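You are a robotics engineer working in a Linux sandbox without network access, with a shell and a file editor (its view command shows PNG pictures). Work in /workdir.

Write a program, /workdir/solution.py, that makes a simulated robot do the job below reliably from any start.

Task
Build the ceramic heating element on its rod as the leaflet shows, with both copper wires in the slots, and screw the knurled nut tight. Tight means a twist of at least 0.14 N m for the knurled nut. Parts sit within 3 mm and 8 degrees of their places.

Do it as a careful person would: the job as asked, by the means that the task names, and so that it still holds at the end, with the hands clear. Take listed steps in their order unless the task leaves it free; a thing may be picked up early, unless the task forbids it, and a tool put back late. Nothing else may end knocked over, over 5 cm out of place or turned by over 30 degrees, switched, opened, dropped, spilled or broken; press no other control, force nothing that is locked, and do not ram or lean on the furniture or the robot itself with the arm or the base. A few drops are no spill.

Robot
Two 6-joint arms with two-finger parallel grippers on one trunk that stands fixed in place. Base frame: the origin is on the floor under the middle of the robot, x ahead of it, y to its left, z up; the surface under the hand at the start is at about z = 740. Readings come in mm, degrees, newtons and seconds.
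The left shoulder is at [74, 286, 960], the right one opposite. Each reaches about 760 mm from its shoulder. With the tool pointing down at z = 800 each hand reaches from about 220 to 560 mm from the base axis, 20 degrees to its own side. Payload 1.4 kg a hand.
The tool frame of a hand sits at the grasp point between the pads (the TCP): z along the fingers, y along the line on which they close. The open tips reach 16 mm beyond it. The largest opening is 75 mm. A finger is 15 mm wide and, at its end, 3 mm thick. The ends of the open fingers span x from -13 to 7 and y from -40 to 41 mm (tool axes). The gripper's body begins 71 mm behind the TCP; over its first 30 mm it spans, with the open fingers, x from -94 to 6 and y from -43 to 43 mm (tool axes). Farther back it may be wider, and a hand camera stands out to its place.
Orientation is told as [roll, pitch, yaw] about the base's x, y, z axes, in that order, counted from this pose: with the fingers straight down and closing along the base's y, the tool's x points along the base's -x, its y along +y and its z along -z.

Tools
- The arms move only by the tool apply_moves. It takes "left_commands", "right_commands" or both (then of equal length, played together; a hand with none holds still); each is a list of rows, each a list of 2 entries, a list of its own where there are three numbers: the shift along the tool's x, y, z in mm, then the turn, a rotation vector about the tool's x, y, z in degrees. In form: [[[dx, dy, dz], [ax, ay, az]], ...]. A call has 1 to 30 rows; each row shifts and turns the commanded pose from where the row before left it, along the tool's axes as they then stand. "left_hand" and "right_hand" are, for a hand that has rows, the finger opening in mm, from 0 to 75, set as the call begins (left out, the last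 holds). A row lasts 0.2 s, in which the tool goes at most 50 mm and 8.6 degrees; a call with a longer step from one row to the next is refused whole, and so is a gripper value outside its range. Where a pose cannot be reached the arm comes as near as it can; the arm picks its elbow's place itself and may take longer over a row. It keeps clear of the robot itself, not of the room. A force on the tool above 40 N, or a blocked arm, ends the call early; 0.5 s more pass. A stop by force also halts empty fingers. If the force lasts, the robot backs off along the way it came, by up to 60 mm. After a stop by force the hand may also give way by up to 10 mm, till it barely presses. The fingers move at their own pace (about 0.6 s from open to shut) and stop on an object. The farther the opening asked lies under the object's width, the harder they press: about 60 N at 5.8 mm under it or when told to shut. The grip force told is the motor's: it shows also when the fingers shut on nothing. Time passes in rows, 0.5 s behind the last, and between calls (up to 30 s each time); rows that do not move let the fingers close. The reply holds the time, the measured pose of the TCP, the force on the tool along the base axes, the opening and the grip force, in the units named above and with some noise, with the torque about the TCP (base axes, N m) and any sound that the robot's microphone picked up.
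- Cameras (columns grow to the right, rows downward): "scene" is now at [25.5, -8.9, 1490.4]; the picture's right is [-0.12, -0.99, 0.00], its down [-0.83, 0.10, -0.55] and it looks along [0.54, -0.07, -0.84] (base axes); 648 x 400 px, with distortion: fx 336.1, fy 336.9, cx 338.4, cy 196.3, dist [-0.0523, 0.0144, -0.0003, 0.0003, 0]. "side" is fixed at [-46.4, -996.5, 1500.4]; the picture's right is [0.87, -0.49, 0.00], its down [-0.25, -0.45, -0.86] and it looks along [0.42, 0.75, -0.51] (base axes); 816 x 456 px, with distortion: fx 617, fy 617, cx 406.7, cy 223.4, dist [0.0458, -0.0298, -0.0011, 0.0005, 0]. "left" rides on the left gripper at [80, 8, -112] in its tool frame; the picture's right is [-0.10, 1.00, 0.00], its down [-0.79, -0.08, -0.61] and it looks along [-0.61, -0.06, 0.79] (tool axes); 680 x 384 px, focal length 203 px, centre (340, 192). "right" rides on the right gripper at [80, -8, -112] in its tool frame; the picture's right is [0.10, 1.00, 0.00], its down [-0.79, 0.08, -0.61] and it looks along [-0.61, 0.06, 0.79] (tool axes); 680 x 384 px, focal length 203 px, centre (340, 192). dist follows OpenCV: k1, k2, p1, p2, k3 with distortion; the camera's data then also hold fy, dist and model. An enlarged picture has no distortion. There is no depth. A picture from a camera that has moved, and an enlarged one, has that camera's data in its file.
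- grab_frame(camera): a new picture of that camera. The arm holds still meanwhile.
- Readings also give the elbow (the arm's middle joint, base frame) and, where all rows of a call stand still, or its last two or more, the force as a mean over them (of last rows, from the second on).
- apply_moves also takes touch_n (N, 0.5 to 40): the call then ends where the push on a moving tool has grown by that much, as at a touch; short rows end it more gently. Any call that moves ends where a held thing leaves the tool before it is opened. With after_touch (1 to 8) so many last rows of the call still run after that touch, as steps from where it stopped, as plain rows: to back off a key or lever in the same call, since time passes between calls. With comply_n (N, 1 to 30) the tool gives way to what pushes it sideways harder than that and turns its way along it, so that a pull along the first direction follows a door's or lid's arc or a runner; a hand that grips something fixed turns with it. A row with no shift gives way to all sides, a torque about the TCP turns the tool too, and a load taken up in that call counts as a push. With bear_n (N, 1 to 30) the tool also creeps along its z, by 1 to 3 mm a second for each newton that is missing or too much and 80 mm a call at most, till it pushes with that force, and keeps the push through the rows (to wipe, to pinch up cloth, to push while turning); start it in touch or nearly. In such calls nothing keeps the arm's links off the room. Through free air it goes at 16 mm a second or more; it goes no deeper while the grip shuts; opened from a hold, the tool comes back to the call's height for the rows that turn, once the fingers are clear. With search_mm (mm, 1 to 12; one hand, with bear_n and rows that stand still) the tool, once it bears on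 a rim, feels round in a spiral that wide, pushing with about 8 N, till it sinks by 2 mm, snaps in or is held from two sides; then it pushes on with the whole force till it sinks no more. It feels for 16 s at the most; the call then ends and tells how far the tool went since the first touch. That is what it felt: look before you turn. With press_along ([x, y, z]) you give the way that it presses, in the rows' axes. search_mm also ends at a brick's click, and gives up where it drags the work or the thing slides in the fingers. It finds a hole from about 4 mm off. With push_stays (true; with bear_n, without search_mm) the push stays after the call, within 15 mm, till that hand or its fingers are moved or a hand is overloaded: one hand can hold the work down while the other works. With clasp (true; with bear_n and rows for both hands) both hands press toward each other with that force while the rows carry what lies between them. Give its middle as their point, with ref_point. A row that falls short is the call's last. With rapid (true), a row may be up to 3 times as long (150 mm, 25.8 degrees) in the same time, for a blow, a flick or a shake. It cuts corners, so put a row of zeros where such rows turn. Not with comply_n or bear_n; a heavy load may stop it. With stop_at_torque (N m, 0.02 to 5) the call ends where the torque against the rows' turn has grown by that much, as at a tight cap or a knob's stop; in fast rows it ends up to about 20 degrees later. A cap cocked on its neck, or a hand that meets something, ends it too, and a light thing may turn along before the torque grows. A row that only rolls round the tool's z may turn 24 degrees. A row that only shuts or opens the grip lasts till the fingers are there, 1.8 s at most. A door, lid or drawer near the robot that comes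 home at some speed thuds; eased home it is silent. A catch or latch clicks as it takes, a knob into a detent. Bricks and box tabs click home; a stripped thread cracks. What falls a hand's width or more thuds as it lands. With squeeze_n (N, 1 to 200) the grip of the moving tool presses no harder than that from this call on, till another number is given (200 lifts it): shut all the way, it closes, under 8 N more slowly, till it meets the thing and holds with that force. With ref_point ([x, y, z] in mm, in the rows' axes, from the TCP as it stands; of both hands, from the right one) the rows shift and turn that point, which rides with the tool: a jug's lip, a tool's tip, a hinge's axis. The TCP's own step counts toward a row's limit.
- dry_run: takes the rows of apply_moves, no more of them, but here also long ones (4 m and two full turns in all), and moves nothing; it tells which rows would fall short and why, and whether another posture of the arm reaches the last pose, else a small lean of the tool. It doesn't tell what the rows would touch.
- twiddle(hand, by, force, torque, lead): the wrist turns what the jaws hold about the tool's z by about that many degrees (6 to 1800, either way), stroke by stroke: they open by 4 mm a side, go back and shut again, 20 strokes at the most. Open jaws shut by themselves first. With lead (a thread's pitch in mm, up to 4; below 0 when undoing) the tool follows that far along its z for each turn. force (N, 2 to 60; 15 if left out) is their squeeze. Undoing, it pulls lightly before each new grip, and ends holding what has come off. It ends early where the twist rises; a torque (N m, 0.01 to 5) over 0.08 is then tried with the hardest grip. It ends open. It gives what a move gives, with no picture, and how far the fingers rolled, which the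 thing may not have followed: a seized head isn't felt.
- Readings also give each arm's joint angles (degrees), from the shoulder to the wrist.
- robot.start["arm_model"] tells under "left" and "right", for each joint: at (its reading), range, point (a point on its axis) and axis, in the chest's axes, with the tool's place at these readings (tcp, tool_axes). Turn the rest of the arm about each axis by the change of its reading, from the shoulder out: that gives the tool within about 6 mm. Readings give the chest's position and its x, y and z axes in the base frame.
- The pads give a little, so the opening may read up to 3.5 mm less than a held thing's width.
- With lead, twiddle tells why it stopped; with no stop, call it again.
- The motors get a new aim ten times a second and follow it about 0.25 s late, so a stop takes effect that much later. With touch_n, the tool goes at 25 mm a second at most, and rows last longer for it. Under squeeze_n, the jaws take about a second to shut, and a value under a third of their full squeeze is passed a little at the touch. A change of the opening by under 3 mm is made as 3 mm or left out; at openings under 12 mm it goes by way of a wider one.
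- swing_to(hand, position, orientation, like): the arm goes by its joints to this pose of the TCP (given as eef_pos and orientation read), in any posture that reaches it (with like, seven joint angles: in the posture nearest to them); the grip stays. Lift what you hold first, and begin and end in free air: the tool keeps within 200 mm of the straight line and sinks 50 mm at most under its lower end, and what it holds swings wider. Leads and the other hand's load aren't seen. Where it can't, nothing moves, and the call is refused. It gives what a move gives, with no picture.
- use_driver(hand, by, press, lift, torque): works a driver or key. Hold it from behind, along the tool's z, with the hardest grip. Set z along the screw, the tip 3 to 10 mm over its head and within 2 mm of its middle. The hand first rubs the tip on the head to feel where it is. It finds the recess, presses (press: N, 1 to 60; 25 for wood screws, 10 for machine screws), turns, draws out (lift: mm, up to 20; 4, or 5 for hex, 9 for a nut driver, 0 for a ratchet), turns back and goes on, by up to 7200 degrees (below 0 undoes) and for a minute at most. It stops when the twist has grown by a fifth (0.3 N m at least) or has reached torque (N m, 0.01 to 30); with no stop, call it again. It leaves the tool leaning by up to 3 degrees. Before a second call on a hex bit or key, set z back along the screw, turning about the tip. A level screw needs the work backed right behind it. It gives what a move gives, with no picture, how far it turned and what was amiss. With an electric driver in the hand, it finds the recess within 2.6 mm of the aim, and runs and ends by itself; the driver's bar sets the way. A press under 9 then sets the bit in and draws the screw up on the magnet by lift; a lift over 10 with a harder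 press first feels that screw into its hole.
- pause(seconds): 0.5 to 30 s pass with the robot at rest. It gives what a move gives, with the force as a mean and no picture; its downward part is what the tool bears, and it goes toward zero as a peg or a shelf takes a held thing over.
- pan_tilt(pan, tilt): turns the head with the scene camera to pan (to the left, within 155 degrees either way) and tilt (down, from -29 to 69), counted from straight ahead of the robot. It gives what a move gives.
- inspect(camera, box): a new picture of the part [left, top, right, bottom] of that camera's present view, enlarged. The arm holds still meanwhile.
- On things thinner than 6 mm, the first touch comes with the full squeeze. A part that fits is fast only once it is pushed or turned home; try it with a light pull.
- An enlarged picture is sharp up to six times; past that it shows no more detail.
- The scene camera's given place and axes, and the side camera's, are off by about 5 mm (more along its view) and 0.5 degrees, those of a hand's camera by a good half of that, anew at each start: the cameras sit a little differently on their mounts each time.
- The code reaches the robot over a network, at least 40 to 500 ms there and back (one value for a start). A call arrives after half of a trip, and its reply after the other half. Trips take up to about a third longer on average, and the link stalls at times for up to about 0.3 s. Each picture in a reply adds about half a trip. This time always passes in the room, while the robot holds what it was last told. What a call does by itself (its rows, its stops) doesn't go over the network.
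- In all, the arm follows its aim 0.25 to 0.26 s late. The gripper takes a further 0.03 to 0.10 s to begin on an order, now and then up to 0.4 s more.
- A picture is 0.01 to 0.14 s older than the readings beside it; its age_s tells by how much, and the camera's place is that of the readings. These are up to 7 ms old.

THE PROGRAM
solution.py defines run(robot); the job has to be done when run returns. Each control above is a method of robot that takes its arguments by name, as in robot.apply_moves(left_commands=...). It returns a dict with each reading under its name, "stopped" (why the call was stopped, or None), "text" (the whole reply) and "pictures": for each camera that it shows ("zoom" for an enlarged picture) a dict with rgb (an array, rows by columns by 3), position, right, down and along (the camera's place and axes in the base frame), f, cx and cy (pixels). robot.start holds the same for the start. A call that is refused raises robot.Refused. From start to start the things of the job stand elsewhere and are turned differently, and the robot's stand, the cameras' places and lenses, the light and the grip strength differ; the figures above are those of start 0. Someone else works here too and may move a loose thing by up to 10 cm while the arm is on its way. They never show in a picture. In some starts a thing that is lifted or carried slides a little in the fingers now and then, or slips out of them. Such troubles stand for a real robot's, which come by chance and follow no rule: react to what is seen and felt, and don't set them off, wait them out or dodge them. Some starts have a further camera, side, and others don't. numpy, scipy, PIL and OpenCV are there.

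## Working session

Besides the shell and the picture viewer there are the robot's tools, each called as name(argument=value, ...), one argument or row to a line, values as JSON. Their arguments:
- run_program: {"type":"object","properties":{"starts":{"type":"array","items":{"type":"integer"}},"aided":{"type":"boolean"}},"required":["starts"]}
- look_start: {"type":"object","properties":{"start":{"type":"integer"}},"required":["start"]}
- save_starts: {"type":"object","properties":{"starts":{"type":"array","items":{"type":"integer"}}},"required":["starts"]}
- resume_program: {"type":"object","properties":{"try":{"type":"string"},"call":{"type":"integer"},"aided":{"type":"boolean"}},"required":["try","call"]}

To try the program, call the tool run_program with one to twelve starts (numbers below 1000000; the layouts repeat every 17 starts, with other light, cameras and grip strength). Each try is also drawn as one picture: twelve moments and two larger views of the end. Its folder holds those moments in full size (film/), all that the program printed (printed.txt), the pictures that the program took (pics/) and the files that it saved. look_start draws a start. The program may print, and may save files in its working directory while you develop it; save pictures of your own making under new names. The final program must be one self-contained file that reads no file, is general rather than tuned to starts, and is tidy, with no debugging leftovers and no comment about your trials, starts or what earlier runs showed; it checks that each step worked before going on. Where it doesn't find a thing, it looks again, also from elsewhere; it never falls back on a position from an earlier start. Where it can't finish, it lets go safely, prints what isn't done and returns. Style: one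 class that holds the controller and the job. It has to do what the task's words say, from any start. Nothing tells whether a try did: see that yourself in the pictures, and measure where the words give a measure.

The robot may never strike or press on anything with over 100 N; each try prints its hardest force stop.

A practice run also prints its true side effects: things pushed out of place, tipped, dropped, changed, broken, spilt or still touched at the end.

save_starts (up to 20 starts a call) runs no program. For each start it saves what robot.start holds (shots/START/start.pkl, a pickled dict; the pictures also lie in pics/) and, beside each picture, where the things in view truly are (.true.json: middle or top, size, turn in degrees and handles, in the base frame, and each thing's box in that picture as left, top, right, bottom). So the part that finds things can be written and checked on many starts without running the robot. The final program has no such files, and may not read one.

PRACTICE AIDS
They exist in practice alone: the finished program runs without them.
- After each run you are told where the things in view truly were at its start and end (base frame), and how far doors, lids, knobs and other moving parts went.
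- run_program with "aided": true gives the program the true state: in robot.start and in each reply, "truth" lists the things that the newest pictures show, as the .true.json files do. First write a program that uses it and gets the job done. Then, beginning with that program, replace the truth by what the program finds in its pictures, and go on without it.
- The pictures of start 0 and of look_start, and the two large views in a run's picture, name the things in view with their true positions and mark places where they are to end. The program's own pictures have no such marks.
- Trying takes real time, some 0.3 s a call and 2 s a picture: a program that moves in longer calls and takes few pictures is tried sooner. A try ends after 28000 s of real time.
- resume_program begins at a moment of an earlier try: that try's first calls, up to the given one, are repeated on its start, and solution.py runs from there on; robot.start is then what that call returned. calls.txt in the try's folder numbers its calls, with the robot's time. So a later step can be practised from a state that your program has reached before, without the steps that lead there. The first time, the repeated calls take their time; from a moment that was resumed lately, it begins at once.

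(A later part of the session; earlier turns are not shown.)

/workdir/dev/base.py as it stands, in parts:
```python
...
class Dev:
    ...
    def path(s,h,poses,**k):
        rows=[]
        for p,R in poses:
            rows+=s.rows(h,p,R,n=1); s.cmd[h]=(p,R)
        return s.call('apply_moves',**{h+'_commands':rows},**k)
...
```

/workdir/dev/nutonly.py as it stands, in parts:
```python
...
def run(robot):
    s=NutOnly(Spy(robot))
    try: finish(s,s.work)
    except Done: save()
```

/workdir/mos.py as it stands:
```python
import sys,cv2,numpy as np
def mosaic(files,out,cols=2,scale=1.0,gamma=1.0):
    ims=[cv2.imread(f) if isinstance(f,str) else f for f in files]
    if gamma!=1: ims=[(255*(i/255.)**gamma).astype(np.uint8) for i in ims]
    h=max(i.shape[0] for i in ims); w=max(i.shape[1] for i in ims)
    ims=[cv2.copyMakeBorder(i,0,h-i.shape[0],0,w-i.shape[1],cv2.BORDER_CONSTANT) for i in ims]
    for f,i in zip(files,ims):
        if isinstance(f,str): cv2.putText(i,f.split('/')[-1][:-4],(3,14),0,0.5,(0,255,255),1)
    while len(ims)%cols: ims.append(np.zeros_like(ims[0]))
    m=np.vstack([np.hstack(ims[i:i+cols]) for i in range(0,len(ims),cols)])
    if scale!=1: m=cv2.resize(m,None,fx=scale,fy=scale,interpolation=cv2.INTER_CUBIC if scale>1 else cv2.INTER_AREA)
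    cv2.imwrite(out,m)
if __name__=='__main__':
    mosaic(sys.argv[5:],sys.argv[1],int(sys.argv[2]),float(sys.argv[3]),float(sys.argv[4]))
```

run_program(
  starts=[366,1012,1029,1046,1063,1080,1019,1036,1053,1070,1087,1104],
  aided=true,
)

```text
start 366: the program ran to its end; ended at 422 s after 236 calls; force stops 0; side effects: ce nut is still touched; picture: runs/052_start366/film.png
truly, at the start (base frame, mm): cold spacer middle [415.0, 204.0, 763.0], turned 168.0 degrees; wound bobbin middle [639.0, 39.0, 766.0], turned 137.0 degrees; wound bobbin middle [401.0, 139.0, 766.0], turned 95.0 degrees; wound bobbin middle [622.0, -62.0, 766.0], turned 75.0 degrees; end disc middle [550.0, -160.0, 767.0], turned -90.0 degrees; thick washer middle [460.0, -60.0, 763.0], turned -90.0 degrees; knurled nut middle [466.0, -231.0, 749.0], turned -84.0 degrees; element head middle [520.0, 50.0, 833.0], turned -90.0 degrees; blue t-shirt middle [472.0, -398.0, 784.0], its own corners (two of the hem, then the upper outer ends) [[378.0, -406.0, 743.0], [482.0, -379.0, 742.0], [391.0, -526.0, 752.0], [403.0, -338.0, 741.0]], the middle of its top edge [582.0, -429.0, 744.0], 12% lying open; element kit board middle [520.0, 50.0, 754.0], turned -90.0 degrees; folded blue t-shirt middle [381.0, -752.0, 769.0], turned -89.0 degrees; folded blue t-shirt middle [387.0, -748.0, 749.0], turned -91.0 degrees
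truly, at the end (base frame, mm): cold spacer middle [415.0, 204.0, 763.0], turned 168.0 degrees; wound bobbin middle [639.0, 39.0, 766.0], turned 137.0 degrees; wound bobbin middle [401.0, 139.0, 766.0], turned 95.0 degrees; wound bobbin middle [622.0, -62.0, 766.0], turned 75.0 degrees; end disc middle [550.0, -160.0, 767.0], turned -90.0 degrees; thick washer middle [460.0, -60.0, 763.0], turned -90.0 degrees; knurled nut middle [476.0, 269.0, 807.0], turned 126.0 degrees; element head middle [520.0, 50.0, 833.0], turned -90.0 degrees; element kit board middle [520.0, 50.0, 754.0], turned -90.0 degrees; blue t-shirt middle [472.0, -398.0, 784.0], its own corners (two of the hem, then the upper outer ends) [[378.0, -406.0, 743.0], [482.0, -379.0, 742.0], [391.0, -526.0, 752.0], [403.0, -338.0, 741.0]], the middle of its top edge [582.0, -429.0, 744.0], 12% lying open; dry element leaflet middle [808.0, 64.0, 873.0], turned -90.0 degrees

start 1012: the program ran to its end; ended at 63 s after 41 calls; force stops 0; side effects: ce nut is still touched; picture: runs/052_start1012/film.png
truly, at the start (base frame, mm): cold spacer middle [415.0, 204.0, 763.0], turned 168.0 degrees; wound bobbin middle [639.0, 39.0, 766.0], turned 137.0 degrees; wound bobbin middle [401.0, 139.0, 766.0], turned 95.0 degrees; wound bobbin middle [622.0, -62.0, 766.0], turned 75.0 degrees; end disc middle [550.0, -160.0, 767.0], turned -90.0 degrees; thick washer middle [460.0, -60.0, 763.0], turned -90.0 degrees; knurled nut middle [466.0, -231.0, 749.0], turned -84.0 degrees; blue t-shirt middle [472.0, -398.0, 784.0], its own corners (two of the hem, then the upper outer ends) [[378.0, -406.0, 743.0], [482.0, -379.0, 742.0], [391.0, -526.0, 752.0], [403.0, -338.0, 741.0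]], the middle of its top edge [582.0, -429.0, 744.0], 12% lying open; element head middle [520.0, 50.0, 833.0], turned -90.0 degrees; element kit board middle [520.0, 50.0, 754.0], turned -90.0 degrees; folded blue t-shirt middle [381.0, -752.0, 769.0], turned -89.0 degrees; folded blue t-shirt middle [387.0, -748.0, 749.0], turned -91.0 degrees
truly, at the end (base frame, mm): cold spacer middle [415.0, 204.0, 763.0], turned 168.0 degrees; wound bobbin middle [639.0, 39.0, 766.0], turned 137.0 degrees; wound bobbin middle [401.0, 139.0, 766.0], turned 95.0 degrees; wound bobbin middle [622.0, -62.0, 766.0], turned 75.0 degrees; end disc middle [550.0, -160.0, 767.0], turned -90.0 degrees; thick washer middle [460.0, -60.0, 763.0], turned -90.0 degrees; knurled nut middle [463.0, -230.0, 799.0], turned -77.0 degrees; blue t-shirt middle [472.0, -398.0, 784.0], its own corners (two of the hem, then the upper outer ends) [[378.0, -406.0, 743.0], [482.0, -379.0, 742.0], [391.0, -526.0, 752.0], [403.0, -338.0, 741.0]], the middle of its top edge [582.0, -429.0, 744.0], 12% lying open; element head middle [520.0, 50.0, 833.0], turned -90.0 degrees; element kit board middle [520.0, 50.0, 754.0], turned -90.0 degrees; dry element leaflet middle [808.0, 64.0, 873.0], turned -90.0 degrees

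start 1029: the program ran to its end; ended at 78 s after 45 calls; force stops 0; side effects: ce nut is still touched; picture: runs/052_start1029/film.png
truly, at the start (base frame, mm): cold spacer middle [415.0, 204.0, 763.0], turned 168.0 degrees; wound bobbin middle [639.0, 39.0, 766.0], turned 137.0 degrees; wound bobbin middle [401.0, 139.0, 766.0], turned 95.0 degrees; wound bobbin middle [622.0, -62.0, 766.0], turned 75.0 degrees; end disc middle [550.0, -160.0, 767.0], turned -90.0 degrees; thick washer middle [460.0, -60.0, 763.0], turned -90.0 degrees; knurled nut middle [466.0, -231.0, 749.0], turned -84.0 degrees; blue t-shirt middle [472.0, -398.0, 784.0], its own corners (two of the hem, then the upper outer ends) [[378.0, -406.0, 743.0], [482.0, -379.0, 742.0], [391.0, -526.0, 752.0], [403.0, -338.0, 741.0]], the middle of its top edge [582.0, -429.0, 744.0], 12% lying open; element head middle [520.0, 50.0, 833.0], turned -90.0 degrees; element kit board middle [520.0, 50.0, 754.0], turned -90.0 degrees; folded blue t-shirt middle [381.0, -752.0, 769.0], turned -89.0 degrees; folded blue t-shirt middle [387.0, -748.0, 749.0], turned -91.0 degrees
truly, at the end (base frame, mm): cold spacer middle [415.0, 204.0, 763.0], turned 168.0 degrees; wound bobbin middle [639.0, 39.0, 766.0], turned 137.0 degrees; wound bobbin middle [401.0, 139.0, 766.0], turned 95.0 degrees; wound bobbin middle [622.0, -62.0, 766.0], turned 75.0 degrees; end disc middle [550.0, -160.0, 767.0], turned -90.0 degrees; thick washer middle [460.0, -60.0, 763.0], turned -90.0 degrees; knurled nut middle [463.0, -231.0, 796.0], turned -76.0 degrees; blue t-shirt middle [472.0, -398.0, 784.0], its own corners (two of the hem, then the upper outer ends) [[378.0, -406.0, 743.0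], [482.0, -379.0, 742.0], [391.0, -526.0, 752.0], [403.0, -338.0, 741.0]], the middle of its top edge [582.0, -429.0, 744.0], 12% lying open; element head middle [520.0, 50.0, 833.0], turned -90.0 degrees; element kit board middle [520.0, 50.0, 754.0], turned -90.0 degrees; dry element leaflet middle [808.0, 64.0, 873.0], turned -90.0 degrees

start 1046: the program ran to its end; ended at 178 s after 97 calls; force stops 0; side effects: ce nut is still touched; picture: runs/052_start1046/film.png
truly, at the start (base frame, mm): cold spacer middle [415.0, 204.0, 763.0], turned 168.0 degrees; wound bobbin middle [639.0, 39.0, 766.0], turned 137.0 degrees; wound bobbin middle [401.0, 139.0, 766.0], turned 95.0 degrees; wound bobbin middle [622.0, -62.0, 766.0], turned 75.0 degrees; end disc middle [550.0, -160.0, 767.0], turned -90.0 degrees; thick washer middle [460.0, -60.0, 763.0], turned -90.0 degrees; knurled nut middle [466.0, -231.0, 749.0], turned -84.0 degrees; blue t-shirt middle [472.0, -398.0, 784.0], its own corners (two of the hem, then the upper outer ends) [[378.0, -406.0, 743.0], [482.0, -379.0, 742.0], [391.0, -526.0, 752.0], [403.0, -338.0, 741.0]], the middle of its top edge [582.0, -429.0, 744.0], 12% lying open; element head middle [520.0, 50.0, 833.0], turned -90.0 degrees; element kit board middle [520.0, 50.0, 754.0], turned -90.0 degrees; folded blue t-shirt middle [381.0, -752.0, 769.0], turned -89.0 degrees; folded blue t-shirt middle [387.0, -748.0, 749.0], turned -91.0 degrees
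truly, at the end (base frame, mm): cold spacer middle [415.0, 204.0, 763.0], turned 168.0 degrees; wound bobbin middle [639.0, 39.0, 766.0], turned 137.0 degrees; wound bobbin middle [401.0, 139.0, 766.0], turned 95.0 degrees; wound bobbin middle [622.0, -62.0, 766.0], turned 75.0 degrees; end disc middle [550.0, -160.0, 767.0], turned -90.0 degrees; thick washer middle [460.0, -60.0, 763.0], turned -90.0 degrees; knurled nut middle [437.0, -220.0, 767.0], turned -93.0 degrees; blue t-shirt middle [472.0, -398.0, 784.0], its own corners (two of the hem, then the upper outer ends) [[378.0, -406.0, 743.0], [482.0, -379.0, 742.0], [391.0, -526.0, 752.0], [403.0, -338.0, 741.0]], the middle of its top edge [582.0, -429.0, 744.0], 12% lying open; element head middle [520.0, 50.0, 833.0], turned -90.0 degrees; element kit board middle [520.0, 50.0, 754.0], turned -90.0 degrees

start 1063: the program ran to its end; ended at 77 s after 41 calls; force stops 0; side effects: ce nut is still touched; picture: runs/052_start1063/film.png
truly, at the start (base frame, mm): cold spacer middle [415.0, 204.0, 763.0], turned 168.0 degrees; wound bobbin middle [639.0, 39.0, 766.0], turned 137.0 degrees; wound bobbin middle [401.0, 139.0, 766.0], turned 95.0 degrees; wound bobbin middle [622.0, -62.0, 766.0], turned 75.0 degrees; end disc middle [550.0, -160.0, 767.0], turned -90.0 degrees; thick washer middle [460.0, -60.0, 763.0], turned -90.0 degrees; knurled nut middle [466.0, -231.0, 749.0], turned -84.0 degrees; blue t-shirt middle [472.0, -398.0, 784.0], its own corners (two of the hem, then the upper outer ends) [[378.0, -406.0, 743.0], [482.0, -379.0, 742.0], [391.0, -526.0, 752.0], [403.0, -338.0, 741.0]], the middle of its top edge [582.0, -429.0, 744.0], 12% lying open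; element head middle [520.0, 50.0, 833.0], turned -90.0 degrees; element kit board middle [520.0, 50.0, 754.0], turned -90.0 degrees; folded blue t-shirt middle [381.0, -752.0, 769.0], turned -89.0 degrees; folded blue t-shirt middle [387.0, -748.0, 749.0], turned -91.0 degrees
truly, at the end (base frame, mm): cold spacer middle [415.0, 204.0, 763.0], turned 168.0 degrees; wound bobbin middle [639.0, 39.0, 766.0], turned 137.0 degrees; wound bobbin middle [401.0, 139.0, 766.0], turned 95.0 degrees; wound bobbin middle [622.0, -62.0, 766.0], turned 75.0 degrees; end disc middle [550.0, -160.0, 767.0], turned -90.0 degrees; thick washer middle [460.0, -60.0, 763.0], turned -90.0 degrees; knurled nut middle [463.0, -230.0, 798.0], turned -79.0 degrees; blue t-shirt middle [472.0, -398.0, 784.0], its own corners (two of the hem, then the upper outer ends) [[378.0, -406.0, 743.0], [482.0, -379.0, 742.0], [391.0, -526.0, 752.0], [403.0, -338.0, 741.0]], the middle of its top edge [582.0, -429.0, 744.0], 12% lying open; element head middle [520.0, 50.0, 833.0], turned -90.0 degrees; element kit board middle [520.0, 50.0, 754.0], turned -90.0 degrees; dry element leaflet middle [808.0, 64.0, 873.0], turned -90.0 degrees

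start 1080: the program ran to its end; ended at 62 s after 43 calls; force stops 0; side effects: ce nut is still touched; picture: runs/052_start1080/film.png
truly, at the start (base frame, mm): cold spacer middle [415.0, 204.0, 763.0], turned 168.0 degrees; wound bobbin middle [639.0, 39.0, 766.0], turned 137.0 degrees; wound bobbin middle [401.0, 139.0, 766.0], turned 95.0 degrees; wound bobbin middle [622.0, -62.0, 766.0], turned 75.0 degrees; end disc middle [550.0, -160.0, 767.0], turned -90.0 degrees; thick washer middle [460.0, -60.0, 763.0], turned -90.0 degrees; knurled nut middle [466.0, -231.0, 749.0], turned -84.0 degrees; element head middle [520.0, 50.0, 833.0], turned -90.0 degrees; element kit board middle [520.0, 50.0, 754.0], turned -90.0 degrees; blue t-shirt middle [472.0, -398.0, 784.0], its own corners (two of the hem, then the upper outer ends) [[378.0, -406.0, 743.0], [482.0, -379.0, 742.0], [391.0, -526.0, 752.0], [403.0, -338.0, 741.0]], the middle of its top edge [582.0, -429.0, 744.0], 12% lying open; folded blue t-shirt middle [381.0, -752.0, 769.0], turned -89.0 degrees; folded blue t-shirt middle [387.0, -748.0, 749.0], turned -91.0 degrees
truly, at the end (base frame, mm): cold spacer middle [415.0, 204.0, 763.0], turned 168.0 degrees; wound bobbin middle [639.0, 39.0, 766.0], turned 137.0 degrees; wound bobbin middle [401.0, 139.0, 766.0], turned 95.0 degrees; wound bobbin middle [622.0, -62.0, 766.0], turned 75.0 degrees; end disc middle [550.0, -160.0, 767.0], turned -90.0 degrees; thick washer middle [460.0, -60.0, 763.0], turned -90.0 degrees; knurled nut middle [462.0, -231.0, 798.0], turned -81.0 degrees; blue t-shirt middle [472.0, -398.0, 784.0], its own corners (two of the hem, then the upper outer ends) [[378.0, -406.0, 743.0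], [482.0, -379.0, 742.0], [391.0, -526.0, 752.0], [403.0, -338.0, 741.0]], the middle of its top edge [582.0, -429.0, 744.0], 12% lying open; element head middle [520.0, 50.0, 833.0], turned -90.0 degrees; element kit board middle [520.0, 50.0, 754.0], turned -90.0 degrees; dry element leaflet middle [808.0, 64.0, 873.0], turned -90.0 degrees

start 1019: the program ran to its end; ended at 83 s after 52 calls; force stops 0; side effects: ce nut is still touched; picture: runs/052_start1019/film.png
truly, at the start (base frame, mm): cold spacer middle [659.0, 27.0, 759.0], turned -62.0 degrees; wound bobbin middle [554.0, 206.0, 766.0], turned -111.0 degrees; wound bobbin middle [399.0, 154.0, 766.0], turned 72.0 degrees; wound bobbin middle [468.0, 249.0, 754.0], turned -129.0 degrees; end disc middle [550.0, -260.0, 767.0], turned -90.0 degrees; thick washer middle [460.0, -160.0, 763.0], turned -90.0 degrees; knurled nut middle [496.0, -330.0, 752.0], turned -4.0 degrees; blue t-shirt middle [472.0, -498.0, 784.0], its own corners (two of the hem, then the upper outer ends) [[378.0, -506.0, 743.0], [482.0, -479.0, 742.0], [391.0, -626.0, 752.0], [403.0, -438.0, 741.0]], the middle of its top edge [582.0, -529.0, 744.0], 12% lying open; folded blue t-shirt middle [381.0, -852.0, 769.0], turned -89.0 degrees; folded blue t-shirt middle [387.0, -848.0, 749.0], turned -91.0 degrees
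truly, at the end (base frame, mm): cold spacer middle [659.0, 27.0, 759.0], turned -62.0 degrees; wound bobbin middle [554.0, 206.0, 766.0], turned -111.0 degrees; wound bobbin middle [399.0, 154.0, 766.0], turned 72.0 degrees; wound bobbin middle [468.0, 249.0, 754.0], turned -129.0 degrees; end disc middle [550.0, -260.0, 767.0], turned -90.0 degrees; thick washer middle [460.0, -160.0, 763.0], turned -90.0 degrees; knurled nut middle [491.0, -329.0, 797.0], turned -3.0 degrees; blue t-shirt middle [472.0, -497.0, 783.0], its own corners (two of the hem, then the upper outer ends) [[378.0, -506.0, 743.0], [482.0, -479.0, 742.0], [391.0, -627.0, 752.0], [403.0, -438.0, 741.0]], the middle of its top edge [582.0, -529.0, 744.0], 12% lying open; element head middle [520.0, -50.0, 833.0], turned -90.0 degrees; element kit board middle [520.0, -50.0, 754.0], turned -90.0 degrees

start 1036: the program ran to its end; ended at 75 s after 50 calls; force stops 0; side effects: ce nut is still touched; picture: runs/052_start1036/film.png
truly, at the start (base frame, mm): cold spacer middle [659.0, 27.0, 759.0], turned -62.0 degrees; wound bobbin middle [554.0, 206.0, 766.0], turned -111.0 degrees; wound bobbin middle [399.0, 154.0, 766.0], turned 72.0 degrees; wound bobbin middle [468.0, 249.0, 754.0], turned -129.0 degrees; end disc middle [550.0, -260.0, 767.0], turned -90.0 degrees; thick washer middle [460.0, -160.0, 763.0], turned -90.0 degrees; knurled nut middle [496.0, -330.0, 752.0], turned -4.0 degrees; blue t-shirt middle [472.0, -498.0, 784.0], its own corners (two of the hem, then the upper outer ends) [[378.0, -506.0, 743.0], [482.0, -479.0, 742.0], [391.0, -626.0, 752.0], [403.0, -438.0, 741.0]], the middle of its top edge [582.0, -529.0, 744.0], 12% lying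 open; folded blue t-shirt middle [381.0, -852.0, 769.0], turned -89.0 degrees; folded blue t-shirt middle [387.0, -848.0, 749.0], turned -91.0 degrees
truly, at the end (base frame, mm): cold spacer middle [659.0, 27.0, 759.0], turned -62.0 degrees; wound bobbin middle [554.0, 206.0, 766.0], turned -111.0 degrees; wound bobbin middle [399.0, 154.0, 766.0], turned 72.0 degrees; wound bobbin middle [468.0, 249.0, 754.0], turned -129.0 degrees; end disc middle [550.0, -260.0, 767.0], turned -90.0 degrees; thick washer middle [460.0, -160.0, 763.0], turned -90.0 degrees; knurled nut middle [491.0, -329.0, 798.0], turned 0.0 degrees; blue t-shirt middle [471.0, -497.0, 782.0], its own corners (two of the hem, then the upper outer ends) [[378.0, -506.0, 743.0], [482.0, -479.0, 742.0], [392.0, -627.0, 752.0], [403.0, -438.0, 741.0]], the middle of its top edge [582.0, -529.0, 744.0], 12% lying open; element head middle [520.0, -50.0, 833.0], turned -90.0 degrees; element kit board middle [520.0, -50.0, 754.0], turned -90.0 degrees

start 1053: the program ran to its end; ended at 85 s after 56 calls; force stops 0; side effects: ce nut is still touched; picture: runs/052_start1053/film.png
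truly, at the start (base frame, mm): cold spacer middle [659.0, 27.0, 759.0], turned -62.0 degrees; wound bobbin middle [554.0, 206.0, 766.0], turned -111.0 degrees; wound bobbin middle [399.0, 154.0, 766.0], turned 72.0 degrees; wound bobbin middle [468.0, 249.0, 754.0], turned -129.0 degrees; end disc middle [550.0, -260.0, 767.0], turned -90.0 degrees; thick washer middle [460.0, -160.0, 763.0], turned -90.0 degrees; knurled nut middle [496.0, -330.0, 752.0], turned -4.0 degrees; blue t-shirt middle [472.0, -498.0, 784.0], its own corners (two of the hem, then the upper outer ends) [[378.0, -506.0, 743.0], [482.0, -479.0, 742.0], [391.0, -626.0, 752.0], [403.0, -438.0, 741.0]], the middle of its top edge [582.0, -529.0, 744.0], 12% lying open; folded blue t-shirt middle [381.0, -852.0, 769.0], turned -89.0 degrees; folded blue t-shirt middle [387.0, -848.0, 749.0], turned -91.0 degrees
truly, at the end (base frame, mm): cold spacer middle [659.0, 27.0, 759.0], turned -62.0 degrees; wound bobbin middle [554.0, 206.0, 766.0], turned -111.0 degrees; wound bobbin middle [399.0, 154.0, 766.0], turned 72.0 degrees; wound bobbin middle [468.0, 249.0, 754.0], turned -129.0 degrees; end disc middle [550.0, -260.0, 767.0], turned -90.0 degrees; thick washer middle [460.0, -160.0, 763.0], turned -90.0 degrees; knurled nut middle [492.0, -329.0, 797.0], turned -4.0 degrees; blue t-shirt middle [472.0, -497.0, 783.0], its own corners (two of the hem, then the upper outer ends) [[378.0, -506.0, 743.0], [482.0, -479.0, 742.0], [391.0, -627.0, 752.0], [403.0, -438.0, 741.0]], the middle of its top edge [582.0, -529.0, 744.0], 12% lying open; element head middle [520.0, -50.0, 833.0], turned -90.0 degrees; element kit board middle [520.0, -50.0, 754.0], turned -90.0 degrees

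start 1070: the program ran to its end; ended at 79 s after 56 calls; force stops 0; side effects: ce nut is still touched; picture: runs/052_start1070/film.png
truly, at the start (base frame, mm): cold spacer middle [659.0, 27.0, 759.0], turned -62.0 degrees; wound bobbin middle [554.0, 206.0, 766.0], turned -111.0 degrees; wound bobbin middle [399.0, 154.0, 766.0], turned 72.0 degrees; wound bobbin middle [468.0, 249.0, 754.0], turned -129.0 degrees; end disc middle [550.0, -260.0, 767.0], turned -90.0 degrees; thick washer middle [460.0, -160.0, 763.0], turned -90.0 degrees; knurled nut middle [496.0, -330.0, 752.0], turned -4.0 degrees; blue t-shirt middle [472.0, -498.0, 784.0], its own corners (two of the hem, then the upper outer ends) [[378.0, -506.0, 743.0], [482.0, -479.0, 742.0], [391.0, -626.0, 752.0], [403.0, -438.0, 741.0]], the middle of its top edge [582.0, -529.0, 744.0], 12% lying open
truly, at the end (base frame, mm): cold spacer middle [659.0, 27.0, 759.0], turned -62.0 degrees; wound bobbin middle [554.0, 206.0, 766.0], turned -111.0 degrees; wound bobbin middle [399.0, 154.0, 766.0], turned 72.0 degrees; wound bobbin middle [468.0, 249.0, 754.0], turned -129.0 degrees; end disc middle [550.0, -260.0, 767.0], turned -90.0 degrees; thick washer middle [460.0, -160.0, 763.0], turned -90.0 degrees; knurled nut middle [491.0, -329.0, 798.0], turned -3.0 degrees; blue t-shirt middle [472.0, -497.0, 783.0], its own corners (two of the hem, then the upper outer ends) [[378.0, -506.0, 743.0], [482.0, -479.0, 742.0], [391.0, -627.0, 752.0], [403.0, -438.0, 741.0]], the middle of its top edge [582.0, -530.0, 744.0], 12% lying open; element head middle [520.0, -50.0, 833.0], turned -90.0 degrees; element kit board middle [520.0, -50.0, 754.0], turned -90.0 degrees

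start 1087: the program ran to its end; ended at 97 s after 52 calls; force stops 0; side effects: ce nut is still touched; picture: runs/052_start1087/film.png
truly, at the start (base frame, mm): cold spacer middle [659.0, 27.0, 759.0], turned -62.0 degrees; wound bobbin middle [554.0, 206.0, 766.0], turned -111.0 degrees; wound bobbin middle [399.0, 154.0, 766.0], turned 72.0 degrees; wound bobbin middle [468.0, 249.0, 754.0], turned -129.0 degrees; end disc middle [550.0, -260.0, 767.0], turned -90.0 degrees; thick washer middle [460.0, -160.0, 763.0], turned -90.0 degrees; knurled nut middle [496.0, -330.0, 752.0], turned -4.0 degrees; element head middle [520.0, -50.0, 833.0], turned -90.0 degrees; blue t-shirt middle [472.0, -498.0, 784.0], its own corners (two of the hem, then the upper outer ends) [[378.0, -506.0, 743.0], [482.0, -479.0, 742.0], [391.0, -626.0, 752.0], [403.0, -438.0, 741.0]], the middle of its top edge [582.0, -529.0, 744.0], 12% lying open; element kit board middle [520.0, -50.0, 754.0], turned -90.0 degrees
truly, at the end (base frame, mm): cold spacer middle [659.0, 27.0, 759.0], turned -62.0 degrees; wound bobbin middle [554.0, 206.0, 766.0], turned -111.0 degrees; wound bobbin middle [399.0, 154.0, 766.0], turned 72.0 degrees; wound bobbin middle [468.0, 249.0, 754.0], turned -129.0 degrees; end disc middle [550.0, -260.0, 767.0], turned -90.0 degrees; thick washer middle [460.0, -160.0, 763.0], turned -90.0 degrees; knurled nut middle [491.0, -329.0, 797.0], turned -3.0 degrees; blue t-shirt middle [472.0, -497.0, 783.0], its own corners (two of the hem, then the upper outer ends) [[378.0, -506.0, 743.0], [482.0, -479.0, 742.0], [391.0, -627.0, 752.0], [403.0, -438.0, 741.0]], the middle of its top edge [582.0, -529.0, 744.0], 12% lying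 open; element head middle [520.0, -50.0, 833.0], turned -90.0 degrees; element kit board middle [520.0, -50.0, 754.0], turned -90.0 degrees

start 1104: the program ran to its end; ended at 79 s after 51 calls; force stops 0; side effects: ce nut is still touched; picture: runs/052_start1104/film.png
truly, at the start (base frame, mm): cold spacer middle [659.0, 27.0, 759.0], turned -62.0 degrees; wound bobbin middle [554.0, 206.0, 766.0], turned -111.0 degrees; wound bobbin middle [399.0, 154.0, 766.0], turned 72.0 degrees; wound bobbin middle [468.0, 249.0, 754.0], turned -129.0 degrees; end disc middle [550.0, -260.0, 767.0], turned -90.0 degrees; thick washer middle [460.0, -160.0, 763.0], turned -90.0 degrees; knurled nut middle [496.0, -330.0, 752.0], turned -4.0 degrees; blue t-shirt middle [472.0, -498.0, 784.0], its own corners (two of the hem, then the upper outer ends) [[378.0, -506.0, 743.0], [482.0, -479.0, 742.0], [391.0, -626.0, 752.0], [403.0, -438.0, 741.0]], the middle of its top edge [582.0, -529.0, 744.0], 12% lying open
truly, at the end (base frame, mm): cold spacer middle [659.0, 27.0, 759.0], turned -62.0 degrees; wound bobbin middle [554.0, 206.0, 766.0], turned -111.0 degrees; wound bobbin middle [399.0, 154.0, 766.0], turned 72.0 degrees; wound bobbin middle [468.0, 249.0, 754.0], turned -129.0 degrees; end disc middle [550.0, -260.0, 767.0], turned -90.0 degrees; thick washer middle [460.0, -160.0, 763.0], turned -90.0 degrees; knurled nut middle [491.0, -329.0, 797.0], turned -3.0 degrees; blue t-shirt middle [472.0, -497.0, 782.0], its own corners (two of the hem, then the upper outer ends) [[378.0, -506.0, 743.0], [482.0, -479.0, 742.0], [391.0, -627.0, 752.0], [403.0, -438.0, 741.0]], the middle of its top edge [582.0, -529.0, 744.0], 12%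 lying open; element head middle [520.0, -50.0, 833.0], turned -90.0 degrees; element kit board middle [520.0, -50.0, 754.0], turned -90.0 degrees
```

```bash
cd /workdir && cp bak/final_c.py solution.py; for s in 366 1046; do echo == $s; awk '/STEP 6/{p=1} p' runs/052_start$s/out.txt | grep -v "settle . True\|SEAT\|SURVEY\|STEP" | cut -c1-170; done; grep -h "GOT" runs/052*/out.txt; grep -h PLAN runs/052_start10{19,36,53,70,87}/out.txt
```

```text
== 366
[37 135s] PLAN knurled nut [ 470. -238.  753.] right direct yaw -77 lean 24 cost 1.4 [ 4.  0. 11.] 1.1
[39 141s] sight r ed nut 30 sc 0.67 ag 0.65 [-7.3  8.4  6.5 -2.3  1.9  1.4] grip [30.3 -8.6 49.3] gap 46.0 [(466, -231, 749, -84, 32)]
[42 146s] sight r ed nut 8 sc 0.63 ag 0.53 [ 1.8  0.3  1.  -0.5 -0.   0. ] grip [14.8  3.  34.3] gap 46.0 [(466, -231, 749, -84, 32)]
[46 156s] sight r ed nut 8 sc 0.59 ag 0.45 [ 3.4 -7.7 -4.8  0.2  0.1  0. ] grip [-0.6  2.7 18.7] gap 46.0 [(466, -231, 749, -84, 32)]
[54 182s] sight r ed nut 8 sc 0.66 ag 0.44 [ 1.   0.7 -0.3 -0.3 -0.2 -0.1] grip [ 6.6 -0.  13.3] gap 46.0 [(466, -231, 749, -84, 32)]
[61 209s]   settle 7 False [ 0.3 -0.3  2.9  0.1 -0.1  0.1]
[62 209s] sight r ed nut 8 sc 0.60 ag 0.43 [-1.2  0.1 -0.2 -0.3 -0.2 -0.1] grip [ 6.3 -1.5 13.5] gap 46.0 [(466, -231, 749, -84, 32)]
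  !! stopped 63 apply_moves stopped in row 1 (right hand): the held thing left the tool; the commanded pose is now the measured one
Setback: stopped in row 1 (right hand): the held thing left the tool; the commanded pose is now the measured one
[117 247s]   found knurled nut 0.4 [686. -65. 782.] tilt 7 [(441, -230, 752, -31, 90)]
[149 274s] PLAN knurled nut [ 446. -238.  753.] right REGRASP yaw 98 lean 12 cost 24.8 [ 2.  0. 15.] 1.9
[151 285s] sight r ed nut 30 sc 0.61 ag 0.70 [-12.5  14.7  12.4  -3.9   2.4  -0.9] grip [ 4.7 21.5 57.7] gap 45.0 [(441, -230, 752, -31, 90)]
[157 299s] sight r ed nut 8 sc 0.49 ag 0.61 [ 1.6 -0.9 -0.2 -0.8  0.5 -0.3] grip [ 3.3 -3.3 39.8] gap 45.0 [(441, -230, 752, -31, 90)]
[160 305s] sight r ed nut 8 sc 0.55 ag 0.66 [ 2.4  0.5  1.2  0.3 -0.2  0. ] grip [ 0.9 -0.6 14.6] gap 45.0 [(441, -230, 752, -31, 90)]
[163 310s] sight r ed nut 8 sc 0.56 ag 0.59 [-0.4  0.1  0.2 -0.2  0.  -0.8] grip [ 1.  -0.1 14.5] gap 23.2 [(435, -230, 798, -33, 89)]
[163 310s] SET DOWN
[171 321s]   lower [30.2  6. ] False [ 465.4 -176.9  789.8] lag 14.0 [-0.6, 0.0, 5.8]
[178 328s]   found knurled nut 0.54 [ 476. -192.  764.] tilt 90 [(469, -183, 764, -88, 90)]
[190 328s]   found knurled nut 0.54 [ 475. -191.  766.] tilt 90 [(469, -183, 764, -88, 90)]
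[195 328s] PLAN knurled nut [ 475. -191.  765.] left REGRASP yaw -8 lean 55 cost 7.9 [ 3. -0. 13.] 4.0
[197 348s] sight l ed nut 30 sc 0.63 ag 0.64 [-2.8  1.7  5.5 -0.   2.1 -0.1] grip [27.6 -4.4 36.3] gap 46.0 [(469, -183, 764, -88, 90)]
[202 361s] sight l ed nut 8 sc 0.60 ag 0.56 [ 1.   1.   1.2  0.  -0.2  0.4] grip [20.1 -1.5 29.5] gap 46.0 [(469, -183, 764, -88, 90)]
[206 370s] sight l ed nut 8 sc 0.60 ag 0.49 [-0.2 -1.1 -0.1 -0.  -0.  -0.2] grip [ 3.1 -1.5 12.4] gap 46.0 [(469, -183, 764, -88, 90)]
[209 376s] sight l ed nut 8 sc 0.57 ag 0.55 [-0.2  1.6 -0.1 -0.  -0.1 -0.1] grip [ 3.   0.1 12.2] gap 24.2 [(467, -179, 804, -89, 89)]
[209 376s] SET DOWN
[215 389s]   lower [21.3  6. ] False [482.2 255.5 774.3] lag 1.5 [-1.8, 1.1, 2.2]
[224 397s]   found knurled nut 0.66 [487. 263. 764.] tilt 0 [(480, 268, 759, 125, 0)]
[225 397s] PLAN knurled nut [490. 265. 759.] left direct yaw 44 lean 46 cost 0.5 [ 5. -0. 13.] 1.0
[227 406s] sight l ed nut 30 sc 0.75 ag 0.68 [-8.2 -1.4  1.4  0.9  1.8 -0. ] grip [36.5  1.4 37.3] gap 47.6 [(480, 268, 759, 125, 0)]
[230 412s] sight l ed nut 8 sc 0.75 ag 0.64 [ 0.2  0.7  0.5 -0.   0.2  0. ] grip [20.2  0.9 29.8] gap 47.6 [(480, 268, 759, 125, 0)]
[233 417s] sight l ed nut 8 sc 0.60 ag 0.40 [ 0.4 -0.4 -0.  -0.   0.   0. ] grip [ 5.3 -0.7 14.3] gap 47.6 [(480, 268, 759, 125, 0)]
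[236 422s] sight l ed nut 8 sc 0.74 ag 0.67 [-0.4  0.8 -0.9 -0.1 -0.1  0. ] grip [ 5.8  0.  15.1] gap 24.0 [(476, 269, 806, 126, 1)]
[236 422s] GOT [ 5.8  0.  15.1] 46 [(476, 269, 806, 126, 1)]
== 1046
[27 33s] PLAN knurled nut [ 472. -230.  753.] right direct yaw -76 lean 24 cost 1.4 [ 4. -0. 11.] 3.7
[29 38s] sight r ed nut 30 sc 0.67 ag 0.57 [-10.2   5.5   6.7  -2.2   2.    1.4] grip [ 28.8 -10.8  47.1] gap 46.0 [(466, -231, 749, -84, 32)]
[32 43s] sight r ed nut 8 sc 0.55 ag 0.48 [ 1.7  0.1  1.  -0.4 -0.1 -0. ] grip [15.   0.9 34.5] gap 46.0 [(466, -231, 749, -84, 32)]
[37 55s] sight r ed nut 8 sc 0.58 ag 0.40 [ 3.6 -5.9 -4.7  0.4  0.2  0.1] grip [ 0.6  2.8 19.6] gap 46.0 [(466, -231, 749, -84, 32)]
[44 80s]   settle 7 False [ 2.6  0.9  2.5  0.  -0.6  0.1]
[45 80s] sight r ed nut 8 sc 0.52 ag 0.39 [-1.2 -0.5  0.1  0.2  0.2  0.1] grip [ 4.9 -4.5 13.4] gap 46.0 [(466, -231, 749, -84, 32)]
  !! stopped 47 apply_moves stopped in row 5 (right hand): the held thing left the tool; the commanded pose is now the measured one
Setback: stopped in row 5 (right hand): the held thing left the tool; the commanded pose is now the measured one
[55 92s]   found knurled nut 0.87 [ 457. -232.  754.] tilt 1 [(452, -233, 747, -83, 0)]
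[56 92s] PLAN knurled nut [ 461. -234.  747.] right direct yaw -71 lean 42 cost 6.2 [ 5.  0. 16.] 1.6
[58 98s] sight r ed nut 30 sc 0.61 ag 0.55 [-9.7  6.2 12.8 -2.5  3.2  0. ] grip [38.3 -9.8 38.1] gap 47.6 [(452, -233, 747, -83, 0)]
[64 112s] sight r ed nut 8 sc 0.54 ag 0.54 [ 1.8  0.1  2.1 -0.2 -0.1  0. ] grip [16.7  3.5 28.6] gap 47.6 [(452, -233, 747, -83, 0)]
[66 115s] sight r ed nut 8 sc 0.54 ag 0.54 [-0.3  0.1  0.4 -0.   0.1 -0. ] grip [19.6  1.5 31.5] gap 47.6 [(452, -233, 747, -83, 0)]
[69 120s] sight r ed nut 8 sc 0.51 ag 0.46 [ 1.2  0.9 -0.3  0.1 -0.1 -0. ] grip [ 5.8  0.6 15.8] gap 47.6 [(452, -233, 747, -83, 0)]
  !! stopped 71 apply_moves stopped in row 5 (right hand): the held thing left the tool; the commanded pose is now the measured one
Setback: stopped in row 5 (right hand): the held thing left the tool; the commanded pose is now the measured one
[78 131s]   found knurled nut 0.88 [ 454. -234.  753.] tilt 1 [(448, -235, 747, -82, 0)]
[79 131s] PLAN knurled nut [ 458. -236.  747.] left direct yaw -48 lean 50 cost 10.6 [ 5. -0. 13.] 5.7
[81 139s] sight l ed nut 30 sc 0.66 ag 0.55 [-6.1 -1.6  8.6 -0.3  0.5 -0. ] grip [ 38.7 -10.1  36.2] gap 46.0 [(448, -235, 747, -82, 0)]
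[85 147s] sight l ed nut 8 sc 0.57 ag 0.47 [ 1.8  1.5  0.6  0.2 -0.1 -0. ] grip [20.1  0.2 25.6] gap 46.0 [(448, -235, 747, -82, 0)]
[93 174s]   settle 8 False [ 1.9 -3.1  2.7 -1.  -0.7 -0.1]
[94 174s] sight l ed nut 8 sc 0.55 ag 0.31 [ 0.8  0.8 -0.8  0.  -0.1 -0. ] grip [10.4  1.7 12.3] gap 46.0 [(448, -235, 747, -82, 0)]
[97 178s] sight l ed nut 8 sc 0.74 ag 0.58 [ 1.5 -4.6  2.7 -2.3 -1.1  0.1] grip [ 5.3 -0.3 13.5] gap 22.9 [(437, -220, 767, -93, 4)]
[97 178s] GOT [ 5.3 -0.3 13.5] 49 [(437, -220, 767, -93, 4)]
[41 63s] GOT [ 4.8  0.4 10.1] 45 [(463, -230, 799, -77, 32)]
[52 83s] GOT [ 6.6 -0.2 11.8] 64 [(491, -329, 797, -3, 62)]
[45 77s] GOT [ 4.  -0.3 11. ] 58 [(463, -231, 796, -76, 33)]
[50 74s] GOT [ 5.9 -0.3 14.4] 62 [(491, -329, 798, 0, 62)]
[97 178s] GOT [ 5.3 -0.3 13.5] 49 [(437, -220, 767, -93, 4)]
[56 84s] GOT [ 6.4 -0.1 12.2] 64 [(492, -329, 797, -4, 60)]
[41 76s] GOT [4.7 0.1 8.6] 47 [(463, -230, 797, -79, 34)]
[56 79s] GOT [ 7.6 -0.4  8.7] 64 [(491, -329, 798, -3, 62)]
[43 62s] GOT [4.9 0.1 7.8] 56 [(462, -231, 797, -81, 32)]
[52 97s] GOT [ 5.4  0.2 15.4] 64 [(491, -329, 797, -3, 61)]
[51 79s] GOT [ 5.  -0.1 15.2] 63 [(491, -329, 797, -3, 61)]
[236 422s] GOT [ 5.8  0.  15.1] 46 [(476, 269, 806, 126, 1)]
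[41 60s] PLAN knurled nut [ 493. -333.  755.] right direct yaw -27 lean 12 cost 7.6 [ 6.  0. 13.] 4.5
[39 54s] PLAN knurled nut [ 501. -326.  755.] right direct yaw 0 lean 0 cost 12.3 [ 6.  0. 15.] 3.9
[43 55s] PLAN knurled nut [ 496. -334.  755.] right direct yaw -28 lean 12 cost 7.9 [ 6. -0. 13.] 5.1
[44 54s] PLAN knurled nut [ 493. -331.  755.] right direct yaw -27 lean 12 cost 8.1 [ 6.  0. 13.] 3.1
[40 70s] PLAN knurled nut [ 488. -324.  755.] right direct yaw -27 lean 12 cost 10.2 [ 6. -0. 13.] 2.9
```

```bash
cd /workdir && cat > dev/ov.py <<'EOF'
import sys,cv2,glob; sys.path.insert(0,'/workdir')
from mos import mosaic
ims=[]
for a in sys.argv[3:]:
    if '_' in a: run=a; continue
    for p in glob.glob(f'/workdir/runs/{run}/v{int(a):04d}*')[:1]:
        im=cv2.imread(p); cv2.putText(im,run[9:]+':'+a,(4,24),0,.75,(0,255,255),2); ims.append(im)
mosaic(ims,'/workdir/pics/m1.png',int(sys.argv[1]),float(sys.argv[2]))
EOF
python3 dev/ov.py 3 .75 052_start366 42 46 62 052_start1046 32 37 45 66 69 94; for s in 1012 1029 1063 1080; do grep "sight" runs/052_start$s/out.txt | cut -c1-130; done
```

```text
[29 40s] sight r ed nut 30 sc 0.72 ag 0.68 [-12.3   6.6   4.4  -2.5   1.2   1. ] grip [ 22.9 -14.   55.5] gap 46.0 [(466, -231, 74
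[32 45s] sight r ed nut 8 sc 0.66 ag 0.64 [ 1.9 -0.   1.1 -0.2 -0.   0. ] grip [10.6  1.8 36.7] gap 46.0 [(466, -231, 749, -84, 32
[36 54s] sight r ed nut 8 sc 0.65 ag 0.56 [ 2.3  1.3  0.  -0.1 -0.  -0. ] grip [ 4.8  3.3 10.1] gap 46.0 [(466, -231, 749, -84, 32
[38 58s] sight r ed nut 8 sc 0.69 ag 0.55 [-0.1  0.3  0.3  0.   0.   0. ] grip [ 4.3  0.3 10.5] gap 46.0 [(466, -231, 749, -84, 32
[41 63s] sight r ed nut 8 sc 0.70 ag 0.56 [-0.1  0.6  0.3 -0.  -0.4 -0.2] grip [ 4.8  0.4 10.1] gap 23.1 [(463, -230, 799, -77, 32
[30 46s] sight r ed nut 30 sc 0.71 ag 0.64 [-8.6  2.8  6.9 -3.6  1.1  1.1] grip [ 25.8 -10.9  49.9] gap 46.1 [(466, -231, 749, -84
[33 52s] sight r ed nut 8 sc 0.62 ag 0.46 [ 1.5  0.6  0.3 -0.4 -0.   0. ] grip [16.7  1.8 34.5] gap 46.1 [(466, -231, 749, -84, 32
[37 61s] sight r ed nut 8 sc 0.49 ag 0.36 [ 2.4  0.6  0.  -0.6 -0.1 -0. ] grip [5.1 2.1 9.5] gap 46.1 [(466, -231, 749, -84, 32)]
[39 65s] sight r ed nut 8 sc 0.60 ag 0.40 [-0.9  3.3  1.5  0.3  0.  -0. ] grip [ 7.4 -1.3  8.9] gap 46.1 [(466, -231, 749, -84, 32
[42 73s] sight r ed nut 8 sc 0.57 ag 0.39 [ 0.1 -0.6  0.4  0.2 -0.1 -0.1] grip [ 4.3  0.1 11.1] gap 46.1 [(466, -231, 749, -84, 32
[45 77s] sight r ed nut 8 sc 0.58 ag 0.49 [-0.3 -0.3  0.2 -0.7  1.5  0.9] grip [ 4.  -0.3 11. ] gap 23.2 [(463, -231, 796, -76, 33
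[29 49s] sight r ed nut 30 sc 0.68 ag 0.69 [-8.9  6.8  3.  -3.2  1.3  1.2] grip [ 22.4 -13.   58. ] gap 46.0 [(466, -231, 749, -84
[32 56s] sight r ed nut 8 sc 0.58 ag 0.62 [ 2.3  0.6  0.7 -0.5 -0.   0. ] grip [11.4  3.1 35.7] gap 46.0 [(466, -231, 749, -84, 32
[35 62s] sight r ed nut 8 sc 0.59 ag 0.51 [ 2.3  0.8  0.3 -0.  -0.  -0. ] grip [ 4.9  3.6 10.2] gap 46.0 [(466, -231, 749, -84, 32
[38 70s] sight r ed nut 8 sc 0.61 ag 0.53 [ 0.1  0.   0.4  0.  -0.  -0. ] grip [3.7 0.3 9.1] gap 46.0 [(466, -231, 749, -84, 32)]
[41 76s] sight r ed nut 8 sc 0.62 ag 0.54 [-0.4  1.   0.3  1.2  0.3  0. ] grip [4.7 0.1 8.6] gap 23.0 [(463, -230, 797, -79, 34)]
[31 40s] sight r ed nut 30 sc 0.70 ag 0.56 [-11.6   5.7   8.6  -1.7   1.    0.8] grip [ 27.1 -14.   48.3] gap 45.9 [(466, -231, 74
[34 45s] sight r ed nut 8 sc 0.64 ag 0.49 [ 1.   0.7  0.2 -0.3  0.   0. ] grip [15.9  2.  34.3] gap 45.9 [(466, -231, 749, -84, 32
[37 50s] sight r ed nut 8 sc 0.55 ag 0.40 [ 1.9  0.9  0.  -1.2 -0.3 -0. ] grip [4.5 3.  9.4] gap 45.9 [(466, -231, 749, -84, 32)]
[40 58s] sight r ed nut 8 sc 0.49 ag 0.34 [ 0.4  0.5  0.3  0.5 -0.2 -0.1] grip [3.6 1.  8.7] gap 45.9 [(466, -231, 749, -84, 32)]
[43 62s] sight r ed nut 8 sc 0.62 ag 0.50 [-1.1  1.4  0.3 -0.5 -0.4 -0.2] grip [4.9 0.1 7.8] gap 23.1 [(462, -231, 797, -81, 32)]
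```

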